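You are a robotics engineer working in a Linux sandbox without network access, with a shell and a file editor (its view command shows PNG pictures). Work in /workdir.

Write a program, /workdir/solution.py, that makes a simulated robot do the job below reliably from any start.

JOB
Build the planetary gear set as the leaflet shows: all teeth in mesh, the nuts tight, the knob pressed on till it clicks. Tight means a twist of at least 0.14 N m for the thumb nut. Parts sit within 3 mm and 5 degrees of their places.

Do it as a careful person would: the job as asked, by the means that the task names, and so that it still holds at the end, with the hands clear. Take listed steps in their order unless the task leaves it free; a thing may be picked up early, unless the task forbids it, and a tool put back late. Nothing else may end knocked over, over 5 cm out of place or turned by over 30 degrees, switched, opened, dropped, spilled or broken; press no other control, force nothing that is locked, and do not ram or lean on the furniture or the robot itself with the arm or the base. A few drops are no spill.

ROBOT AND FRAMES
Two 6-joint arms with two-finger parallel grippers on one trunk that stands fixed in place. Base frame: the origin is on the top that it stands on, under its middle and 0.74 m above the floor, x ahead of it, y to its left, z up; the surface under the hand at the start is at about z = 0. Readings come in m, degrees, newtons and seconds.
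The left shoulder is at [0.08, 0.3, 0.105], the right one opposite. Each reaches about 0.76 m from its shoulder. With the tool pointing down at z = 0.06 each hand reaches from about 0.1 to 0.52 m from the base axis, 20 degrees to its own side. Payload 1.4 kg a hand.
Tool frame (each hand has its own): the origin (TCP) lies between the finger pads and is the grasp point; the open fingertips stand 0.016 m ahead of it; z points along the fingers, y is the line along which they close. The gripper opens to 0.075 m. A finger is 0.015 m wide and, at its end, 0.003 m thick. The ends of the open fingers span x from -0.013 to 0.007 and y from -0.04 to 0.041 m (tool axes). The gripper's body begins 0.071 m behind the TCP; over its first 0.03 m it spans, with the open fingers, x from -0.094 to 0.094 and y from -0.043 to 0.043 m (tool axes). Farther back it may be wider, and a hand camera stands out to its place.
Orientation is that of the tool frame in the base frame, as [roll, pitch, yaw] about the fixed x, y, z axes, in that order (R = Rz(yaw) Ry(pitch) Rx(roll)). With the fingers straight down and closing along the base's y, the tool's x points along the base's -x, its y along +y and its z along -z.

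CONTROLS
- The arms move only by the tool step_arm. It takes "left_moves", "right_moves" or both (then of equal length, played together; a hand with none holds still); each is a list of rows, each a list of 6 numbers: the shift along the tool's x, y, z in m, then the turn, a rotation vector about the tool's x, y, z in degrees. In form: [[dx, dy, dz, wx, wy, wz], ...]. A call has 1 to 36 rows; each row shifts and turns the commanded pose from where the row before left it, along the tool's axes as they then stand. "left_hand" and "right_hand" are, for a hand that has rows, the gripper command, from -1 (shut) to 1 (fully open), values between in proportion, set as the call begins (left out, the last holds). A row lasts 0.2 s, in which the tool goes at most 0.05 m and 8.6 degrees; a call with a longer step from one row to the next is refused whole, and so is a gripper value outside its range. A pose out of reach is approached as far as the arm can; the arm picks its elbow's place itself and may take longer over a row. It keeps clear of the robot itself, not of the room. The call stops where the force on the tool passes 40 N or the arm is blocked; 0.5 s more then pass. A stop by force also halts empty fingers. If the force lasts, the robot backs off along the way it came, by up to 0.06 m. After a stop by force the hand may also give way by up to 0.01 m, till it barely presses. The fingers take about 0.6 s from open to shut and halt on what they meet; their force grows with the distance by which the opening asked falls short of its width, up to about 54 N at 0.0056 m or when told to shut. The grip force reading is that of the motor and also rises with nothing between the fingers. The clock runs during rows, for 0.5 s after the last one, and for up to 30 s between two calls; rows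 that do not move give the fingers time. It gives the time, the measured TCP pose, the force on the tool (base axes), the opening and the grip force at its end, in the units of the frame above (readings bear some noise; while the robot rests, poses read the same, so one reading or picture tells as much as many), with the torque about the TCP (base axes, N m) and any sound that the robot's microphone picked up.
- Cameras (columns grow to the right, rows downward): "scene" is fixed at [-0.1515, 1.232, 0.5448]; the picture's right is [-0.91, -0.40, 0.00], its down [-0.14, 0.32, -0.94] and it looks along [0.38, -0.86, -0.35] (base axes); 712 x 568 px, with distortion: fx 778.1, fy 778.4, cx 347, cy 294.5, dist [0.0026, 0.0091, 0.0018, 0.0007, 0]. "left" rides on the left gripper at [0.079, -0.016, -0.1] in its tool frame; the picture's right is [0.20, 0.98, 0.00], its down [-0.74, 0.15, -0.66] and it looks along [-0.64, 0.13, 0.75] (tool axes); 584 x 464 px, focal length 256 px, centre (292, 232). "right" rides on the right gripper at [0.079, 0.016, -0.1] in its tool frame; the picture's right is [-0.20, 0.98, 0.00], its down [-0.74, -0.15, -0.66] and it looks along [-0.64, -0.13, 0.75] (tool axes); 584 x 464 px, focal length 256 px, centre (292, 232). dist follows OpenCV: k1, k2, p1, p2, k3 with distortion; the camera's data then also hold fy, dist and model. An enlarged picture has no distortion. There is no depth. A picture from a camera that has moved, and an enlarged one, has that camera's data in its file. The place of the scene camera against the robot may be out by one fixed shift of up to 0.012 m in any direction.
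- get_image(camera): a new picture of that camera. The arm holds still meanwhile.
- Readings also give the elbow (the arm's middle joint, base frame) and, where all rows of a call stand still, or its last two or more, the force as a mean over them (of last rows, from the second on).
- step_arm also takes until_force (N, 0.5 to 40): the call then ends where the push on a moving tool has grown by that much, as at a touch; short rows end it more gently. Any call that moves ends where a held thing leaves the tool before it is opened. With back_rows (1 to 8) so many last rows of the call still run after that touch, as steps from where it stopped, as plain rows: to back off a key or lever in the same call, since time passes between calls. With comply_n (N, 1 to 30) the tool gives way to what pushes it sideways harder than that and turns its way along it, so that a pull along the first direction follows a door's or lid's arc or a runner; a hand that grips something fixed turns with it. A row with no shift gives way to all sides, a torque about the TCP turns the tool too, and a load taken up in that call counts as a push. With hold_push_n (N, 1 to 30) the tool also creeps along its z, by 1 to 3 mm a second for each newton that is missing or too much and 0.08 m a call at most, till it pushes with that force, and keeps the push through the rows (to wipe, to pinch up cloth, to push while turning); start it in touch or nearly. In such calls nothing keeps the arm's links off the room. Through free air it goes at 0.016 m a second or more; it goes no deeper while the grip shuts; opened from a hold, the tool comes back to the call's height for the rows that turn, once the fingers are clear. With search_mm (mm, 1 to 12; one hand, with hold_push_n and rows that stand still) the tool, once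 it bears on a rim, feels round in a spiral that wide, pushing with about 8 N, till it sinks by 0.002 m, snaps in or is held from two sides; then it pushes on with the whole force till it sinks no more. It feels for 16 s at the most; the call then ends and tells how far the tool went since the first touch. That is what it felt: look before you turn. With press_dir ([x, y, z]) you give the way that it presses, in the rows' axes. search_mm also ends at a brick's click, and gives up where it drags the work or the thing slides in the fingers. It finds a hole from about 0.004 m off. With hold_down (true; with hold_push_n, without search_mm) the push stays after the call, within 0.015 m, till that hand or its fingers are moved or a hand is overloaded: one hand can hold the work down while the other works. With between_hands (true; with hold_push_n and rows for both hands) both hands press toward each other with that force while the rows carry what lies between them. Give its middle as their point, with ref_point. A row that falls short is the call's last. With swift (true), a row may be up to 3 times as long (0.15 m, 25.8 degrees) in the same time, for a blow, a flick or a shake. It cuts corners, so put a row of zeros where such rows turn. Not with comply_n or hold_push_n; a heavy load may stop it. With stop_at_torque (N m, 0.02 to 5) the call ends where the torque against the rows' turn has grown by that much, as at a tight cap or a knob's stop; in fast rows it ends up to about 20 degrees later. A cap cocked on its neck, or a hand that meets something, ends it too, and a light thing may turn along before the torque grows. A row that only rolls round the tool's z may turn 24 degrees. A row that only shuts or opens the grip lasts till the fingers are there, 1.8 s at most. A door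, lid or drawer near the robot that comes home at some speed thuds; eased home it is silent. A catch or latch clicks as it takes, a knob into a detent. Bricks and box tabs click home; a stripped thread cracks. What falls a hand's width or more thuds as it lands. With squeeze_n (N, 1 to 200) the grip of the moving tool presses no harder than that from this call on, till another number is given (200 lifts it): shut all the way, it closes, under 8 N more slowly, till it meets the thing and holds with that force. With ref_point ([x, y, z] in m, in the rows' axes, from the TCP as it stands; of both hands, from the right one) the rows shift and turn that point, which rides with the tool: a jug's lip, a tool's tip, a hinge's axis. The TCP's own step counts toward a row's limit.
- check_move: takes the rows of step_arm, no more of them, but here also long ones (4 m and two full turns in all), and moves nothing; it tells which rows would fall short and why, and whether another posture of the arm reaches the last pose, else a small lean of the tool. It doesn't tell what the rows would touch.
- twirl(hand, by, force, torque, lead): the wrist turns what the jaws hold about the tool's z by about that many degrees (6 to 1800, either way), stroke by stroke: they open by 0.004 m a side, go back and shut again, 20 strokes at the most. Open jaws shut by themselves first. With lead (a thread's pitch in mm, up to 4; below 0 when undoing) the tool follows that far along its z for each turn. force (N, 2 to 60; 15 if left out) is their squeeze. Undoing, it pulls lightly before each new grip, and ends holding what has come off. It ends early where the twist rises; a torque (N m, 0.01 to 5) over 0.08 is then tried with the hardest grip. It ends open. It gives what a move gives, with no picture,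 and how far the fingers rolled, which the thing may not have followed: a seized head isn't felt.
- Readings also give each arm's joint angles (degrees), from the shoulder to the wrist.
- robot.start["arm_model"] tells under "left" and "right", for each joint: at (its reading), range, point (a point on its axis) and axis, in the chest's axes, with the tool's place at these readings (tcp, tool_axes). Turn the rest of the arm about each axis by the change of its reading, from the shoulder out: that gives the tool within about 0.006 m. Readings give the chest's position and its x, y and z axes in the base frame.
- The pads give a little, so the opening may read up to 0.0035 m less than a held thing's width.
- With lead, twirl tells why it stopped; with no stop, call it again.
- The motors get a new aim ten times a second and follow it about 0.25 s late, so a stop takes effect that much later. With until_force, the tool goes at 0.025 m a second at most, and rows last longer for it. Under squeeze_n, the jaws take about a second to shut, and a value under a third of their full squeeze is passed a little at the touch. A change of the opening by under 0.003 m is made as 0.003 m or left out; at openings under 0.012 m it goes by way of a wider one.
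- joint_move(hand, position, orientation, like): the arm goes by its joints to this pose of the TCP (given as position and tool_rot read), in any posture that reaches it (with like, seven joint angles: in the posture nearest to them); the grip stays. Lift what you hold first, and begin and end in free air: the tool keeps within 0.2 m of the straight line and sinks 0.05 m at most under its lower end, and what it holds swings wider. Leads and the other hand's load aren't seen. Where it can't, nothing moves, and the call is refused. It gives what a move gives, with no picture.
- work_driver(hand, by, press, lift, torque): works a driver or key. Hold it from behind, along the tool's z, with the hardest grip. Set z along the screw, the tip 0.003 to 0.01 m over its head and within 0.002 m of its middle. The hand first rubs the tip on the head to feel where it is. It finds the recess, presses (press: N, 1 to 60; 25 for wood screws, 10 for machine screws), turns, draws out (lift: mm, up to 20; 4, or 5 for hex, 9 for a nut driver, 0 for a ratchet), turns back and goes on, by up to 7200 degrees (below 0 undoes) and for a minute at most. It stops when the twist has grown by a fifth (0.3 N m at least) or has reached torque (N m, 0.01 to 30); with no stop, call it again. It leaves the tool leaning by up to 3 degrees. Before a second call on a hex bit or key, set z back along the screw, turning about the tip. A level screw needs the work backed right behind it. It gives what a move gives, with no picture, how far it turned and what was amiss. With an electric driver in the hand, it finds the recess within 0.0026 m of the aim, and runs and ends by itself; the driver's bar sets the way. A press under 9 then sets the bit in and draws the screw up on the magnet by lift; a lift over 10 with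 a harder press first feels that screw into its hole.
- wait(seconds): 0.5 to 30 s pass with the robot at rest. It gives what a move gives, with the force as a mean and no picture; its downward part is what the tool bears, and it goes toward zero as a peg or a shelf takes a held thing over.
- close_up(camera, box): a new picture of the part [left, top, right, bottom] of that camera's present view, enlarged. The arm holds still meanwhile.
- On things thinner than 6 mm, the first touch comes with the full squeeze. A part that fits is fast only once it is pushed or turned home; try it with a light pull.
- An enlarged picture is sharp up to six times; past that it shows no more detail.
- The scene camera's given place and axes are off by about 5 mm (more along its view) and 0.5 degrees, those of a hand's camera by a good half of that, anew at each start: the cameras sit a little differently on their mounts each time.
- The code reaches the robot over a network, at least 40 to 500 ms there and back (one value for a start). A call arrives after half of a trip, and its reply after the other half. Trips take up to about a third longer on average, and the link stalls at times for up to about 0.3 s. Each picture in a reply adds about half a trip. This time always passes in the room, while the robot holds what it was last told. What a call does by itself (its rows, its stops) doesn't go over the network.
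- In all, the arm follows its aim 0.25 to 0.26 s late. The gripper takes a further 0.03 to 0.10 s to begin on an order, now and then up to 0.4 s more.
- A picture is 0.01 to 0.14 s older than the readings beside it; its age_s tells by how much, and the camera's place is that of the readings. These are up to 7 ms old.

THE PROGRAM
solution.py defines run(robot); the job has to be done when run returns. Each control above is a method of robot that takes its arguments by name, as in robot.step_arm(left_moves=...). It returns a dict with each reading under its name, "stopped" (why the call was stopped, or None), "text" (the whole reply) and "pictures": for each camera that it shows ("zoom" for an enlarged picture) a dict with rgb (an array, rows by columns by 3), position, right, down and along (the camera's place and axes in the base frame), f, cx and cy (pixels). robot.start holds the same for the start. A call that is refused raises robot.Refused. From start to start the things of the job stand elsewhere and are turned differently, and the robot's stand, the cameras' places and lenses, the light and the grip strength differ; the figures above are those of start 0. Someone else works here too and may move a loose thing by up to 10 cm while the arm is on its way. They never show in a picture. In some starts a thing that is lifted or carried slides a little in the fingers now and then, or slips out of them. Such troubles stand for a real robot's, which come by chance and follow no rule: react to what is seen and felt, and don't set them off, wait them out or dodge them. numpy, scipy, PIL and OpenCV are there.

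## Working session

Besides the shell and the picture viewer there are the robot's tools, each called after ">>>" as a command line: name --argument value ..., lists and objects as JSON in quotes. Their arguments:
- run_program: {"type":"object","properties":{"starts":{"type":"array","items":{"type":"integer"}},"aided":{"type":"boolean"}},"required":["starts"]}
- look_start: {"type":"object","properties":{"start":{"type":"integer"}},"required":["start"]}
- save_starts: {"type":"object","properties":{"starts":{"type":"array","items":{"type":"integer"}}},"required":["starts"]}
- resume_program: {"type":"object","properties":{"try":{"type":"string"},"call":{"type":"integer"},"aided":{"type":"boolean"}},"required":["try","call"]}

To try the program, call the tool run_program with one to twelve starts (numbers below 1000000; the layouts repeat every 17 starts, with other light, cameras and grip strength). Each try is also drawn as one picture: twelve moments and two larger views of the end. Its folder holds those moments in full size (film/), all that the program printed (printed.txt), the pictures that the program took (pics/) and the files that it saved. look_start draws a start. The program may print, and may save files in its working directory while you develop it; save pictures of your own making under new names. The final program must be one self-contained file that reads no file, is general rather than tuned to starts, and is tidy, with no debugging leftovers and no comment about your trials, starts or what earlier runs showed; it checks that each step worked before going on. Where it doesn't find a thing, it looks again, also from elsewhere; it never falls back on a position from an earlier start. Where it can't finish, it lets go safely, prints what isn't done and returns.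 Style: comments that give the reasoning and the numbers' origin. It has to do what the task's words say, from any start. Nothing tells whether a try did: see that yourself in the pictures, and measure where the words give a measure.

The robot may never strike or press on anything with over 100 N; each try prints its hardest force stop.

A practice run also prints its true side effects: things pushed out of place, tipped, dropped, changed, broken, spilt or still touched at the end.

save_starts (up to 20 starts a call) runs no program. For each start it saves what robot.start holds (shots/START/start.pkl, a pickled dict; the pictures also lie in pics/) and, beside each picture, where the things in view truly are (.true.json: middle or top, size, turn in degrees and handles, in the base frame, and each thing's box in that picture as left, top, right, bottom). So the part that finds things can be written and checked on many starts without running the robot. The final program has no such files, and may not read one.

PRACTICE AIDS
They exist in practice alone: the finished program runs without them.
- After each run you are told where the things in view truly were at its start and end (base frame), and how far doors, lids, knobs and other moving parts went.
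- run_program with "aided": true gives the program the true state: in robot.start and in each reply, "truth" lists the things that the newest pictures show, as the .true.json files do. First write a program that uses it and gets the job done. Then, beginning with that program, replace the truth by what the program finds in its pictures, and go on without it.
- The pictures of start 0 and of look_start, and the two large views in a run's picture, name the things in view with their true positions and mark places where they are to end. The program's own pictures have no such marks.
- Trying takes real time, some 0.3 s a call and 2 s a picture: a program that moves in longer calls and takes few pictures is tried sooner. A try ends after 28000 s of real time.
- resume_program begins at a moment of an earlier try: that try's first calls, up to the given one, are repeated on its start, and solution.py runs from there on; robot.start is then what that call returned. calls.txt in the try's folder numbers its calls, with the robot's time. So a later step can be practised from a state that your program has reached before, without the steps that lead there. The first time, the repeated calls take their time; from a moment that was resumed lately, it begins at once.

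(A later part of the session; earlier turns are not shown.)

>>> run_program --starts '[53,36,54,58,61]' --aided true

```text
start 53: the program ran to its end; ended at 381 s after 205 calls; force stops 0; side effects: none; picture: runs/031_start53/film.png
truly, at the start (base frame, m): gear stand middle [0.446, -0.383, 0.038], turned -48.0 degrees; short spacer middle [0.331, -0.106, 0.004], turned -27.0 degrees; sealed bearing middle [0.356, -0.507, 0.004], turned -44.0 degrees; planet gear middle [0.12, -0.207, 0.011], turned 122.0 degrees; sun gear middle [0.211, -0.212, 0.019], turned -54.0 degrees; long spacer middle [0.273, -0.46, 0.013], turned -59.0 degrees; short spacer middle [0.377, -0.287, 0.004], turned -77.0 degrees; sealed bearing middle [0.193, -0.123, 0.004], turned -26.0 degrees; ring gear middle [0.615, -0.499, 0.009], turned -44.0 degrees; planet gear middle [0.302, 0.019, 0.011], turned -84.0 degrees; long spacer middle [0.319, -0.438, 0.013], turned 14.0 degrees; short spacer middle [0.558, -0.293, 0.004], turned -21.0 degrees; sealed bearing middle [0.466, -0.212, 0.004], turned -83.0 degrees; planet gear middle [0.304, -0.299, 0.011], turned 65.0 degrees; long spacer middle [0.452, -0.545, 0.013], turned 131.0 degrees; carrier plate middle [0.522, -0.678, 0.004], turned 150.0 degrees
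truly, at the end (base frame, m): gear stand middle [0.446, -0.383, 0.038], turned -48.0 degrees; short spacer middle [0.331, -0.106, 0.004], turned -27.0 degrees; sealed bearing middle [0.354, -0.507, 0.004], turned -39.0 degrees; planet gear middle [0.12, -0.207, 0.011], turned 122.0 degrees; sun gear middle [0.211, -0.212, 0.019], turned -54.0 degrees; long spacer middle [0.273, -0.46, 0.013], turned -59.0 degrees; short spacer middle [0.377, -0.287, 0.004], turned -77.0 degrees; sealed bearing middle [0.193, -0.123, 0.004], turned -26.0 degrees; ring gear middle [0.384, -0.557, 0.012], turned -22.0 degrees; planet gear middle [0.302, 0.019, 0.011], turned -84.0 degrees; long spacer middle [0.319, -0.438, 0.013], turned 14.0 degrees; short spacer middle [0.558, -0.293, 0.004], turned -21.0 degrees; sealed bearing middle [0.466, -0.212, 0.004], turned -83.0 degrees; planet gear middle [0.304, -0.299, 0.011], turned 65.0 degrees; long spacer middle [0.381, -0.54, 0.007], turned -85.0 degrees; carrier plate middle [0.522, -0.678, 0.004], turned 150.0 degrees
Trying again: the ring gear slipped out
done
calls 205 real 363 cpu 80

start 36: the program ran to its end; ended at 339 s after 201 calls; force stops 0; side effects: print head leaflet is still touched; picture: runs/031_start36/film.png
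truly, at the start (base frame, m): gear stand middle [0.446, -0.383, 0.038], turned -48.0 degrees; short spacer middle [0.331, -0.106, 0.004], turned -27.0 degrees; sealed bearing middle [0.356, -0.507, 0.004], turned -44.0 degrees; planet gear middle [0.12, -0.207, 0.011], turned 122.0 degrees; sun gear middle [0.211, -0.212, 0.019], turned -54.0 degrees; long spacer middle [0.273, -0.46, 0.013], turned -59.0 degrees; short spacer middle [0.377, -0.287, 0.004], turned -77.0 degrees; sealed bearing middle [0.193, -0.123, 0.004], turned -26.0 degrees; ring gear middle [0.615, -0.499, 0.009], turned -44.0 degrees; planet gear middle [0.302, 0.019, 0.011], turned -84.0 degrees; long spacer middle [0.319, -0.438, 0.013], turned 14.0 degrees; short spacer middle [0.558, -0.293, 0.004], turned -21.0 degrees; sealed bearing middle [0.466, -0.212, 0.004], turned -83.0 degrees; planet gear middle [0.304, -0.299, 0.011], turned 65.0 degrees; long spacer middle [0.452, -0.545, 0.013], turned 131.0 degrees; carrier plate middle [0.522, -0.678, 0.004], turned 150.0 degrees
truly, at the end (base frame, m): gear stand middle [0.446, -0.383, 0.038], turned -48.0 degrees; short spacer middle [0.331, -0.106, 0.004], turned -27.0 degrees; sealed bearing middle [0.356, -0.507, 0.004], turned -44.0 degrees; planet gear middle [0.12, -0.207, 0.011], turned 122.0 degrees; sun gear middle [0.211, -0.212, 0.019], turned -54.0 degrees; long spacer middle [0.273, -0.46, 0.013], turned -59.0 degrees; short spacer middle [0.377, -0.287, 0.004], turned -77.0 degrees; sealed bearing middle [0.193, -0.123, 0.004], turned -26.0 degrees; ring gear middle [0.166, -0.012, 0.009], turned 101.0 degrees; planet gear middle [0.302, 0.019, 0.011], turned -84.0 degrees; long spacer middle [0.319, -0.438, 0.013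], turned 14.0 degrees; short spacer middle [0.558, -0.293, 0.004], turned -21.0 degrees; sealed bearing middle [0.466, -0.212, 0.004], turned -83.0 degrees; planet gear middle [0.304, -0.299, 0.011], turned 65.0 degrees; long spacer middle [0.452, -0.545, 0.013], turned 131.0 degrees; carrier plate middle [0.522, -0.678, 0.004], turned 150.0 degrees
done
calls 201 real 371 cpu 74

start 54: the program ran to its end; ended at 503 s after 415 calls; force stops 0; side effects: none; picture: runs/031_start54/film.png
truly, at the start (base frame, m): gear stand middle [0.336, -0.434, 0.038], turned 64.0 degrees; short spacer middle [0.216, -0.054, 0.004], turned -173.0 degrees; sealed bearing middle [0.272, -0.012, 0.004], turned 36.0 degrees; planet gear middle [0.082, -0.121, 0.011], turned -13.0 degrees; sun gear middle [0.491, -0.061, 0.019], turned -121.0 degrees; long spacer middle [0.283, -0.208, 0.013], turned 167.0 degrees; short spacer middle [0.37, -0.192, 0.004], turned 2.0 degrees; sealed bearing middle [0.334, -0.268, 0.004], turned 99.0 degrees; ring gear middle [0.426, -0.652, 0.009], turned 161.0 degrees; planet gear middle [0.144, -0.201, 0.011], turned -61.0 degrees; long spacer middle [0.13, -0.454, 0.013], turned 42.0 degrees; short spacer middle [0.304, -0.113, 0.004], turned 111.0 degrees; sealed bearing middle [0.508, 0.017, 0.004], turned -110.0 degrees; planet gear middle [0.42, -0.187, 0.011], turned -84.0 degrees; long spacer middle [0.407, -0.247, 0.013], turned 148.0 degrees; carrier plate middle [0.152, -0.369, 0.004], turned 92.0 degrees
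truly, at the end (base frame, m): gear stand middle [0.336, -0.434, 0.038], turned 64.0 degrees; short spacer middle [0.22, -0.051, 0.004], turned -175.0 degrees; sealed bearing middle [0.272, -0.012, 0.004], turned 36.0 degrees; planet gear middle [0.086, 0.027, 0.011], turned -89.0 degrees; long spacer middle [0.283, -0.208, 0.013], turned 167.0 degrees; short spacer middle [0.37, -0.192, 0.004], turned 2.0 degrees; sealed bearing middle [0.334, -0.267, 0.004], turned 99.0 degrees; ring gear middle [0.426, -0.652, 0.009], turned 161.0 degrees; planet gear middle [0.184, 0.001, 0.011], turned -71.0 degrees; long spacer middle [0.128, -0.454, 0.013], turned 42.0 degrees; short spacer middle [0.304, -0.113, 0.004], turned 111.0 degrees; sealed bearing middle [0.508, 0.017, 0.004], turned -110.0 degrees; planet gear middle [0.42, -0.187, 0.011], turned -84.0 degrees; long spacer middle [0.407, -0.247, 0.013], turned 148.0 degrees; carrier plate middle [0.152, -0.369, 0.004], turned 92.0 degrees; thumb nut middle [0.153, -0.51, 0.007], turned -41.0 degrees
topple long spacer StopIteration()
topple thumb nut StopIteration()
topple short spacer StopIteration()
topple bearing StopIteration()
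topple long spacer StopIteration()
topple thumb nut StopIteration()
planet gear stopped in row 9 (right hand): the arm was blocked; the commanded pose is now the measured one
planet gear the right arm fell short
done
calls 415 real 459 cpu 87

start 58: the program ran to its end; ended at 555 s after 387 calls; force stops 0; side effects: none; picture: runs/031_start58/film.png
truly, at the start (base frame, m): gear stand middle [0.372, 0.195, 0.038], turned 176.0 degrees; short spacer middle [0.186, 0.04, 0.004], turned -61.0 degrees; sealed bearing middle [0.188, 0.299, 0.004], turned 151.0 degrees; planet gear middle [0.385, 0.343, 0.011], turned -97.0 degrees; sun gear middle [0.423, 0.595, 0.019], turned -83.0 degrees; long spacer middle [0.281, 0.048, 0.013], turned 82.0 degrees; short spacer middle [0.151, 0.169, 0.004], turned -89.0 degrees; ring gear middle [0.408, -0.209, 0.009], turned 14.0 degrees; long spacer middle [0.17, 0.095, 0.013], turned -95.0 degrees; short spacer middle [0.312, 0.538, 0.004], turned 98.0 degrees; sealed bearing middle [0.437, 0.479, 0.004], turned 30.0 degrees; planet gear middle [0.268, 0.335, 0.011], turned 108.0 degrees; long spacer middle [0.487, -0.038, 0.013], turned -114.0 degrees; carrier plate middle [0.354, 0.025, 0.004], turned -97.0 degrees; thumb nut middle [0.225, 0.164, 0.007], turned 73.0 degrees; thumb nut middle [0.231, 0.226, 0.007], turned 65.0 degrees
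truly, at the end (base frame, m): gear stand middle [0.372, 0.195, 0.038], turned 176.0 degrees; short spacer middle [0.186, 0.04, 0.004], turned -61.0 degrees; sealed bearing middle [0.186, 0.293, 0.004], turned 152.0 degrees; planet gear middle [0.385, 0.343, 0.011], turned -97.0 degrees; sun gear middle [0.101, 0.56, 0.012], turned -85.0 degrees; long spacer middle [0.281, 0.048, 0.013], turned 82.0 degrees; short spacer middle [0.152, 0.167, 0.004], turned -89.0 degrees; ring gear middle [0.408, -0.209, 0.009], turned 14.0 degrees; long spacer middle [0.17, 0.093, 0.013], turned -95.0 degrees; short spacer middle [0.312, 0.538, 0.004], turned 98.0 degrees; sealed bearing middle [0.437, 0.479, 0.004], turned 30.0 degrees; planet gear middle [0.09, 0.633, 0.011], turned -157.0 degrees; carrier plate middle [0.354, 0.025, 0.004], turned -97.0 degrees; thumb nut middle [0.225, 0.164, 0.007], turned 73.0 degrees; thumb nut middle [0.236, 0.224, 0.007], turned 64.0 degrees; hand knob middle [0.094, 0.039, 0.017], turned 117.0 degrees
topple long spacer StopIteration()
topple thumb nut StopIteration()
topple short spacer StopIteration()
topple bearing StopIteration()
topple long spacer StopIteration()
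topple thumb nut StopIteration()
done
calls 387 real 494 cpu 86

start 61: the program ran to its end; ended at 561 s after 368 calls; force stops 0; side effects: none; picture: runs/031_start61/film.png
truly, at the start (base frame, m): gear stand middle [0.349, -0.331, 0.038], turned -47.0 degrees; short spacer middle [0.209, -0.275, 0.004], turned 26.0 degrees; sealed bearing middle [0.415, -0.22, 0.004], turned 90.0 degrees; planet gear middle [0.178, -0.121, 0.011], turned -2.0 degrees; sun gear middle [0.019, -0.09, 0.019], turned 30.0 degrees; long spacer middle [0.616, -0.542, 0.013], turned 16.0 degrees; short spacer middle [0.103, -0.051, 0.004], turned -112.0 degrees; sealed bearing middle [0.217, -0.378, 0.004], turned 48.0 degrees; ring gear middle [0.663, -0.426, 0.009], turned -28.0 degrees; planet gear middle [0.312, -0.132, 0.011], turned -10.0 degrees; long spacer middle [0.464, -0.559, 0.013], turned 161.0 degrees; short spacer middle [0.444, -0.498, 0.004], turned -96.0 degrees; sealed bearing middle [0.165, -0.256, 0.004], turned 8.0 degrees; planet gear middle [0.259, -0.072, 0.011], turned -95.0 degrees; long spacer middle [0.43, -0.414, 0.013], turned 65.0 degrees; carrier plate middle [0.231, -0.484, 0.004], turned 55.0 degrees
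truly, at the end (base frame, m): gear stand middle [0.349, -0.331, 0.038], turned -47.0 degrees; short spacer middle [0.208, -0.275, 0.004], turned 26.0 degrees; sealed bearing middle [0.415, -0.22, 0.004], turned 90.0 degrees; planet gear middle [0.236, -0.658, 0.023], turned -153.0 degrees; sun gear middle [0.323, -0.496, 0.012], turned -149.0 degrees; long spacer middle [0.616, -0.542, 0.013], turned 16.0 degrees; short spacer middle [0.103, -0.051, 0.004], turned -112.0 degrees; sealed bearing middle [0.217, -0.378, 0.004], turned 48.0 degrees; ring gear middle [0.663, -0.426, 0.009], turned -28.0 degrees; planet gear middle [0.345, -0.185, 0.011], turned -158.0 degrees; long spacer middle [0.464, -0.559, 0.013], turned 161.0 degrees; short spacer middle [0.444, -0.498, 0.004], turned -96.0 degrees; sealed bearing middle [0.164, -0.258, 0.004], turned 7.0 degrees; planet gear middle [0.259, -0.072, 0.011], turned -95.0 degrees; long spacer middle [0.43, -0.416, 0.013], turned 67.0 degrees; carrier plate middle [0.231, -0.484, 0.004], turned 55.0 degrees
topple long spacer StopIteration()
knob the right arm has no free way
topple thumb nut StopIteration()
topple short spacer StopIteration()
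topple bearing StopIteration()
topple long spacer StopIteration()
topple thumb nut StopIteration()
done
calls 368 real 509 cpu 93
```

```bash
cd /workdir/runs; for s in 53 36; do echo == $s; sed -n '/checkpoint/,$p' 031_start$s/log.txt | cut -c1-330; done
```

```text
== 53
146 checkpoint 146
146 ==== pick ring gear right [ 607.5 -501.4] r 0.583 tilt 15
149 sight ring gear [3.4 1.8 3.6] z 3.6 q0.97 n381 #17
152 sight ring gear [-0.  -0.3  0.2] z 3.76 q0.94 n361 #18
156 at grasp [ 0.4 -0.1  4.1] [-0.3 -0.3 -0.7]
157 closed 11.6 [ 1.3 -0.7  3.8] [ 2.3 -1.4  0.9]
160 held ring gear [-0.7 -0.6  0.2] lean 0.603 slid 0.947 [-0.7 -0.6  0.2] 0.601 q0.95 n340 #19
160 ==== put down ring gear [ 160. -460.    0.]
161 TROUBLE the ring gear slipped out
165 look #20
168 look #21
168 things [('long ', [315, -442], 3.76), ('beari', [459, -213], 3.58), ('long ', [268, -465], 3.24), ('plane', [297, -301], 3.24), ('knob', [132, -350], 4.33), ('plane', [109, -208], 3.81), ('beari', [185, -123], 2.8), ('beari', [351, -512], 2.55), ('sun g', [202, -211], 3.65), ('long ', [448, -549], 1.59), ('plane', [294, 21],
168 ==== pick ring gear right [ 369.5 -562. ] r 0.405 tilt 0
170 sight ring gear [7.2 1.2 7.7] z 7.72 q0.97 n373 #22
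172 sight ring gear [0.6 0.7 0.1] z 7.8 q0.97 n356 #23
173 at grasp [ 0.4 -0.   0.4] [-0.9  0.   0.6]
174 closed 12.4 [0.4 0.2 0.1] [-2.1  1.5  0.1]
176 held ring gear [-0.9 -0.2  0.4] lean 2.97 slid 0.929 [-0.9 -0.2  0.5] 3.02 q0.80 n340 #24
176 ==== hoe thumb nut [ 743.6 -638.3] 0.14 [10.  8.]
178 held ring gear [-0.8 -0.1  0.4] lean 97.5 slid 0.915 [-0.8 -0.1  0.5] 97.5 q0.91 n340 #25
179 sight thumb nut [5.5 1.  5.3] z 5.33 q0.67 n221 #26
185 behind [-0.2  0.7 -0.8] [ 9.2 -4.8 -4.6]
186   drag [ 1.6  1.8 -2.2] [ 1.9 -0.4 -1.4]
187   drag [-0.5 -0.5 -0.3] [ 1.8 -0.5 -1. ]
188   drag [ 1.  -0.  -0.9] [ 2.   0.4 -1. ]
189   drag [-0.7  0.6  0.5] [ 1.3 -1.4 -1.5]
190 ==== put down ring gear [ 377.3 -560.1    7.8]
192 held ring gear [-0.1  0.  -0. ] lean 1.58 slid 0.921 [-0.1  0.  -0. ] 1.58 q0.92 n340 #27
194   sink 19.2 owed 1.21 [ 1.3 -1.1  0.8]
195   sink 15.4 owed 9.43 [ 1.4 -3.   5.4]
201 look #28
204 look #29
204 things [('long ', [315, -442], 3.76), ('beari', [459, -213], 3.58), ('long ', [268, -465], 3.24), ('plane', [297, -301], 3.24), ('knob', [132, -350], 4.33), ('plane', [109, -208], 3.81), ('beari', [185, -123], 2.8), ('beari', [351, -512], 2.55), ('sun g', [202, -211], 3.65), ('plane', [294, 21], 3.12), ('short', [551, -295],
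== 36
144 checkpoint 144
144 ==== pick ring gear right [ 611.1 -501.3] r 0.587 tilt 25
146 sight ring gear [0.5 0.8 3.4] z 3.38 q0.98 n359 #17
148 sight ring gear [ 0.3  1.2 -0.2] z 3.22 q0.99 n343 #18
152 at grasp [ 1.1 -0.2 -1.8] [ 4.5 -2.3  0.8]
153 closed 12.6 [ 1.6 -0.3 -0.8] [-0.1  0.2  0.5]
155 held ring gear [-1.9  1.3 -0.3] lean 2.68 slid 0.954 [-5.7 -0.7 -3. ] 1.62 q0.34 n322 #19
155 ==== put down ring gear [160. -20.   0.]
157 held ring gear [-0.4 -0.2  0.8] lean 2.63 slid 0.897 [-0.4 -0.2  0.9] 2.62 q0.90 n311 #20
159   sink 21.1 owed 3.06 [-0.2 -0.6  1.3]
160   sink 19.4 owed 13.4 [1.6 0.3 8.4]
163 ==== pick ring gear right [159.1 -18. ] r 0.299 tilt 0
165 sight ring gear [1.3 0.3 4.2] z 4.22 q0.97 n381 #21
167 sight ring gear [-0.3  0.3 -0.4] z 3.83 q0.97 n364 #22
169 at grasp [ 0.3  0.1 -0.1] [ 0.4 -1.4 -0.9]
170 closed 11.8 [ 0.  -0.1  0. ] [ 0.3 -0.1  0.3]
172 held ring gear [-0.2 -0.3  0.5] lean 1.66 slid 0.9 [-5.5 -0.5  0.2] 0.706 q0.23 n336 #23
172 ==== hoe thumb nut [ 744.9 -635.7] 0.14 [10.  8.]
175 held ring gear [ 0.1 -0.1  0.4] lean 96.9 slid 0.85 [ 0.1 -0.1  0.4] 96.9 q0.85 n334 #24
176 sight thumb nut [ 6.4 -0.3  5.5] z 5.48 q0.82 n221 #25
179 behind [1.  0.9 1. ] [-0.7  0.4 -0.3]
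180   drag [ 1.9  2.2 -1.6] [ 2.  -0.6 -1.1]
181   drag [-0.4  1.6 -2. ] [ 2.  -0.5 -0.4]
182   drag [-0.  -3.5 -2.2] [ 0.9  0.  -0.9]
183   drag [-0.1  1.5 -2.8] [-1.4  1.2  0.5]
184 ==== put down ring gear [160.2 -17.4   3.8]
187 held ring gear [-0.1 -0.   0.3] lean 2.55 slid 0.899 [-0.1 -0.   0.3] 2.55 q0.90 n335 #26
190   sink 21 owed 3.03 [0.3 0.1 1.1]
191   sink 18.4 owed 12.4 [1.4 1.9 8.7]
197 look #27
200 look #28
200 things [('beari', [353, -513], 3.83), ('long ', [317, -443], 4.11), ('beari', [460, -214], 3.81), ('long ', [270, -466], 3.21), ('beari', [186, -125], 3.69), ('knob', [134, -352], 5.96), ('plane', [111, -210], 7.65), ('plane', [298, -302], 3.2), ('plane', [295, 18], 4.92), ('sun g', [205, -214], 4.15), ('short', [324, -107],
```

View /workdir/runs/031_start36/film.png

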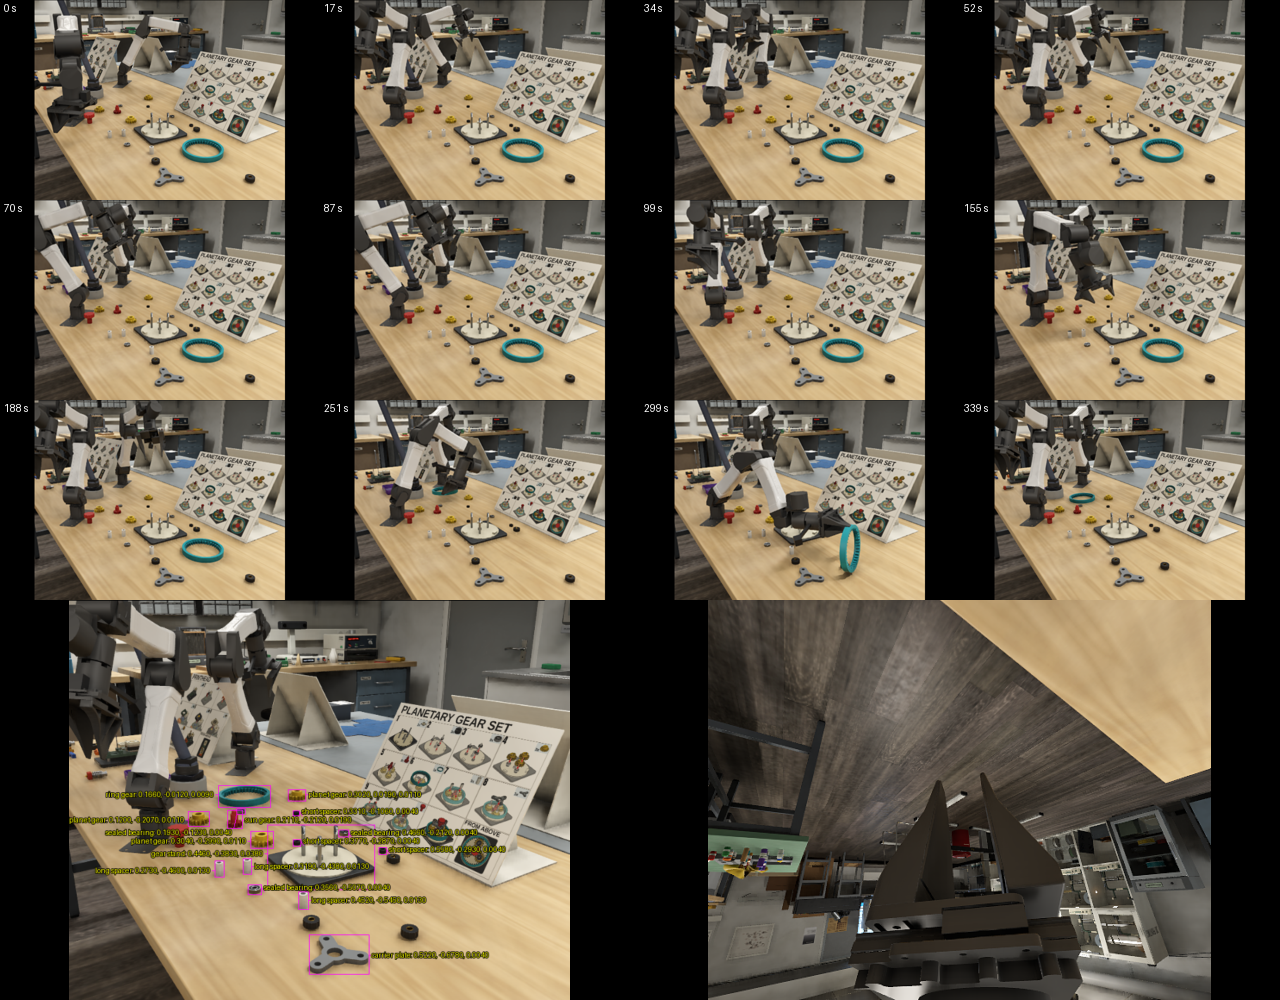

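```bash
cd /workdir/dev; wc -l src/*.py; cat src/10_math.py src/20_arm.py
```

```text
  105 src/10_math.py
  178 src/20_arm.py
  266 src/30_shapes.py
  203 src/40_vision.py
  124 src/45_blobs.py
  160 src/50_bench.py
   75 src/55_calib.py
  203 src/60_world.py
  388 src/70_handle.py
  333 src/80_build.py
 2035 total
import contextlib
import itertools

import cv2
import numpy as np
from scipy.optimize import least_squares
from scipy.spatial import ConvexHull
from scipy.spatial.transform import Rotation

# ---------------------------------------------------------------- poses (4 x 4 matrices)

rad, norm = np.radians, np.linalg.norm
TAU = 2 * np.pi
UP = np.array([0.0, 0.0, 1.0])


def frame(rotation=np.eye(3), position=(0, 0, 0)):
    pose = np.eye(4)
    pose[:3, :3], pose[:3, 3] = rotation, position
    return pose


def shift(x, y, z):
    return frame(position=(x, y, z))


def turn(axis, angle):
    """Rotation about axis number 0, 1 or 2."""
    pose, i, j = np.eye(4), (axis + 1) % 3, (axis + 2) % 3
    pose[i, i] = pose[j, j] = np.cos(angle)
    pose[j, i] = np.sin(angle)
    pose[i, j] = -pose[j, i]
    return pose


def inv(pose):
    return frame(pose[:3, :3].T, -pose[:3, 3] @ pose[:3, :3])


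def act(pose, points):
    return np.asarray(points) @ pose[:3, :3].T + pose[:3, 3]


def to_pose(vector):
    """Pose from a shift and a rotation vector."""
    return frame(cv2.Rodrigues(np.array(vector[3:], float))[0], vector[:3])


def to_vector(pose):
    return np.r_[pose[:3, 3], Rotation.from_matrix(pose[:3, :3]).as_rotvec()]


def standing(x, y, z=0.0, yaw=0.0):
    return shift(x, y, z) @ turn(2, yaw)


def yaw_of(pose):
    return np.arctan2(pose[1, 0], pose[0, 0])


def lean_of(pose):
    """Angle between the z axis of the pose and the vertical."""
    return np.arccos(np.clip(pose[2, 2], -1, 1))


def bearing_of(vector):
    return np.arctan2(vector[1], vector[0])


def polar(radius, angle):
    return np.stack([radius * np.cos(angle), radius * np.sin(angle)], -1)


def wrap(angle, period=TAU):
    return (angle + period / 2) % period - period / 2


def levelled(pose):
    return standing(*pose[:3, 3], yaw_of(pose))


def grid(span, step):
    return np.array(list(itertools.product(np.arange(-span, span + step / 2, step), repeat=2)))


def between(start, end, share):
    return start @ to_pose(share * to_vector(inv(start) @ end))


def hand_pose(position, yaw, tilt=0.0):
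    """Fingers down, the camera looking toward yaw; a tilt swings the fingers that way too, the pads staying upright."""
    return standing(*position, yaw) @ turn(1, np.pi - tilt)


def LOG(*words, **more):
    pass


class Trouble(Exception):
    """A step did not work out."""


class Astray(Trouble):
    """The stand is not where it was."""


# ---------------------------------------------------------------- the arms
# Link lengths and joint ranges are those of robot.start["arm_model"]; side is +1 for left, -1 for right.

UPPER_ARM, FOREARM, WRIST_LINK, HAND = 0.264, (0.245, 0.06), 0.074, (0.1663, -0.044)
# The elbow is straight at 14 degrees. Near there a millimetre of reach swings it by degrees, so it gets a wider margin.
RANGES = rad([[-148, 173], [-88, 118], [26, 175], [-88, 88], [2, 178], [-118, 118]])
MARGINS = np.array([1, 1, 2.5, 1, 1, 1])
TIP = 0.016  # fingertips ahead of the TCP
FULL_OPENING = 0.075


def links(side, q):
    """Frames of shoulder, elbow, forearm end, wrist and tool."""
    shoulder = standing(0.06, 0.3 * side, 0.105, -side * q[0]) @ shift(0.02, 0, 0) @ turn(1, q[1])
    elbow = shoulder @ shift(0, 0, UPPER_ARM) @ turn(1, q[2] - np.pi / 2)
    end = elbow @ shift(FOREARM[0], 0, FOREARM[1]) @ turn(1, q[3])
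    wrist = end @ shift(WRIST_LINK, 0, 0) @ turn(2, side * (q[4] - np.pi / 2))
    tool = wrist @ turn(0, -side * q[5]) @ shift(HAND[0], 0, HAND[1]) @ turn(1, np.pi / 2)
    return shoulder, elbow, end, wrist, tool


def forward(side, q):
    return links(side, q)[-1]


def inverse(side, tool):
    """Joint angles with the elbow up, or None beyond the stretched arm."""
    wrist = act(tool, (HAND[1], 0, -HAND[0])) - (0.06, 0.3 * side, 0.105)
    azimuth = bearing_of(wrist)
    hand = turn(2, -azimuth) @ tool @ turn(1, -np.pi / 2)
    pitch = wrap(np.arctan2(-hand[2, 0], hand[0, 0]) - np.pi / 2) + np.pi / 2
    out, up = norm(wrist[:2]) - 0.02 - WRIST_LINK * np.cos(pitch), wrist[2] + WRIST_LINK * np.sin(pitch)
    a, b, c = UPPER_ARM, np.hypot(*FOREARM), np.hypot(out, up)
    if not a - b < c < a + b:
        return None
    q2 = np.arctan2(out, up) - np.arccos((a * a + c * c - b * b) / (2 * a * c))
    q3 = np.pi - np.arccos((a * a + b * b - c * c) / (2 * a * b)) + np.arctan2(FOREARM[1], FOREARM[0])
    return np.array([-side * azimuth, q2, q3, pitch - q2 - q3 + np.pi / 2,
                     np.pi / 2 + side * np.arcsin(np.clip(hand[1, 0], -1, 1)),
                     -side * np.arctan2(-hand[1, 2], hand[1, 1])])


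def camera_frame(shot):
    axes = np.array([shot["right"], shot["down"], shot["along"]]).T
    return frame(Rotation.from_matrix(axes).as_matrix(), shot["position"])


class Arm:
    """One arm. Joint angles q are as read; poses are true ones, as far as the calibration knows them."""

    def __init__(self, robot, name):
        self.robot, self.name = robot, name
        self.side = 1 if name == "left" else -1
        self.base = np.array([0.06, 0.3 * self.side])
        self.offset, self.skew = np.zeros(6), np.eye(4)
        self.load = None  # the Thing in the fingers, with its pose in the tool's frame
        self.heard = ""
        self.note(robot.start)
        self.given_mount = inv(forward(self.side, self.q)) @ camera_frame(robot.start["pictures"][name])
        self.mount, self.mount_quality = self.given_mount, 0.75

    def note(self, reply):
        def reading(key):
            return reply[self.name + "_" + key]
        rotation = Rotation.from_euler("xyz", reading("tool_rot"), degrees=True).as_matrix()
        self.q = inverse(self.side, frame(rotation, reading("position")))
        if self.q is None:
            self.q = rad(np.delete(reading("joint angles"), 2))
        self.width = reading("grip_width")
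        self.force = np.array(reply.get(self.name + "_mean force", reading("force")))
        self.torque = np.array(reading("wrist_torque"))
        self.heard += str(reply.get("heard", ""))
        self.reply = reply

    def pose_at(self, q):
        return forward(self.side, q + self.offset) @ self.skew

    @property
    def pose(self):
        return self.pose_at(self.q)

    @property
    def camera(self):
        return self.pose @ self.mount

    def joints(self, pose, spare):
        """Joint readings that give this pose, or None if a joint would come closer to its stop than spare."""
        q = inverse(self.side, pose @ inv(self.skew))
        if q is None:
            return None
        q = q - self.offset
        return q if np.all((q > RANGES[:, 0] + spare * MARGINS) & (q < RANGES[:, 1] - spare)) else None

    def step(self, rows, opening=None, expected=None, **options):
        """Plays rows. Tells whether the expected kind of stop came; any other stop is trouble."""
        options[self.name + "_moves"] = np.array(rows, float).tolist()
        if opening is not None:
            options[self.name + "_hand"] = float(np.clip(2 * opening / FULL_OPENING - 1, -1, 1))
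        try:
            reply = self.robot.step_arm(**options)
        except self.robot.Refused as refusal:
            raise Trouble("a move was refused: %s" % refusal)
        self.note(reply)
        if self.load and self.width < 0.004:
            raise Trouble("the %s slipped out" % self.load.shape.name)
        if reply["stopped"] and not (expected and expected in reply["stopped"]):
            raise Trouble(reply["stopped"])
        return bool(reply["stopped"])

    def rows(self, path, stride):
        """Rows along straight joint-space legs, none longer than stride or 8 degrees."""
        rows, start = [], self.q
        for end in path:
            count = 1
            while True:
                poses = [forward(self.side, start + (end - start) * k / count) for k in range(count + 1)]
                leg = [to_vector(inv(a) @ b) for a, b in zip(poses, poses[1:])]
                excess = max(max(norm(row[:3]) / stride, norm(row[3:]) / rad(8)) for row in leg)
                if excess <= 1:
                    break
                count = max(count + 1, int(count * excess))
            rows += [np.r_[row[:3], np.degrees(row[3:])] for row in leg]
            start = end
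        return rows

    def follow(self, path, stride=0.035, rest=0, **options):
        """Plays a path of joint angles, then rest still rows."""
        if any(q is None for q in path):
            raise Trouble("the %s arm can't reach" % self.name)
        rows = self.rows(path, stride) + [np.zeros(6)] * rest
        return any(self.step(rows[first:first + 36], **options) for first in range(0, len(rows), 36))

    def permits(self, path):
        """Whether the robot's guard against meeting itself would let the arm follow these joint angles."""
        legs = [np.linspace(a, b, 6)[1:] for a, b in zip([self.q] + path, path) if a is not b]
        poses = [forward(self.side, q) for q in np.vstack([self.q] + legs)]
        rows = [(to_vector(inv(a) @ b) * np.repeat([1, 180 / np.pi], 3)).tolist() for a, b in zip(poses, poses[1:])]
        try:
            return self.name + " hand would fall short" not in self.robot.check_move(**{self.name + "_moves": rows})
        except self.robot.Refused:
            return False

    def line_to(self, pose):
        """Joint angles along the straight way from here to a pose."""
        start = self.pose
        count = 1 + int(norm(pose[:3, 3] - start[:3, 3]) / 0.015 + norm(to_vector(inv(start) @ pose)[3:]) / 0.1)
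        return [self.joints(between(start, pose, (k + 1) / count), rad(-2)) for k in range(count)]

    def glide(self, pose, stride=0.015, rest=1, **options):
        return self.follow(self.line_to(pose), stride, rest, **options)

    def settle(self, pose, sideways, upward, tries=5):
        """The joints' friction leaves the hand a little off its aim: the rest is commanded until it is there."""
        for _ in range(tries):
            miss = pose[:3, 3] - self.pose[:3, 3]
            if norm(miss[:2]) < sideways and abs(miss[2]) < upward and norm(to_vector(inv(pose) @ self.pose)[3:]) < rad(0.7):
                return
            self.glide(pose)

    def sink(self, depth):
        """Goes straight down by depth, or till it bears on something: free, the hand trails by 5 mm at most."""
        goal, owed = self.pose[2, 3] - depth, 0
        while self.pose[2, 3] > goal + 0.001 and owed < 0.005:
            aim = shift(0, 0, -min(self.pose[2, 3] - goal + 0.001, 0.012)) @ self.pose
            self.glide(aim, 0.005, 2)
            owed += self.pose[2, 3] - aim[2, 3]
            LOG('  sink', (self.pose[2, 3] - goal) * 1e3, 'owed', owed * 1e3, self.force)

    def ease(self):
        """Takes a downward push off. The arm yields 1 to 2 mm for each newton, so this never lifts it clear."""
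        for _ in range(5):
            if self.force[2] < 3.5:
                return
            self.glide(shift(0, 0, 0.0008 * self.force[2]) @ self.pose, 0.005, 2)

    def grip(self, opening):
        self.step(np.zeros((3, 6)), opening)
```

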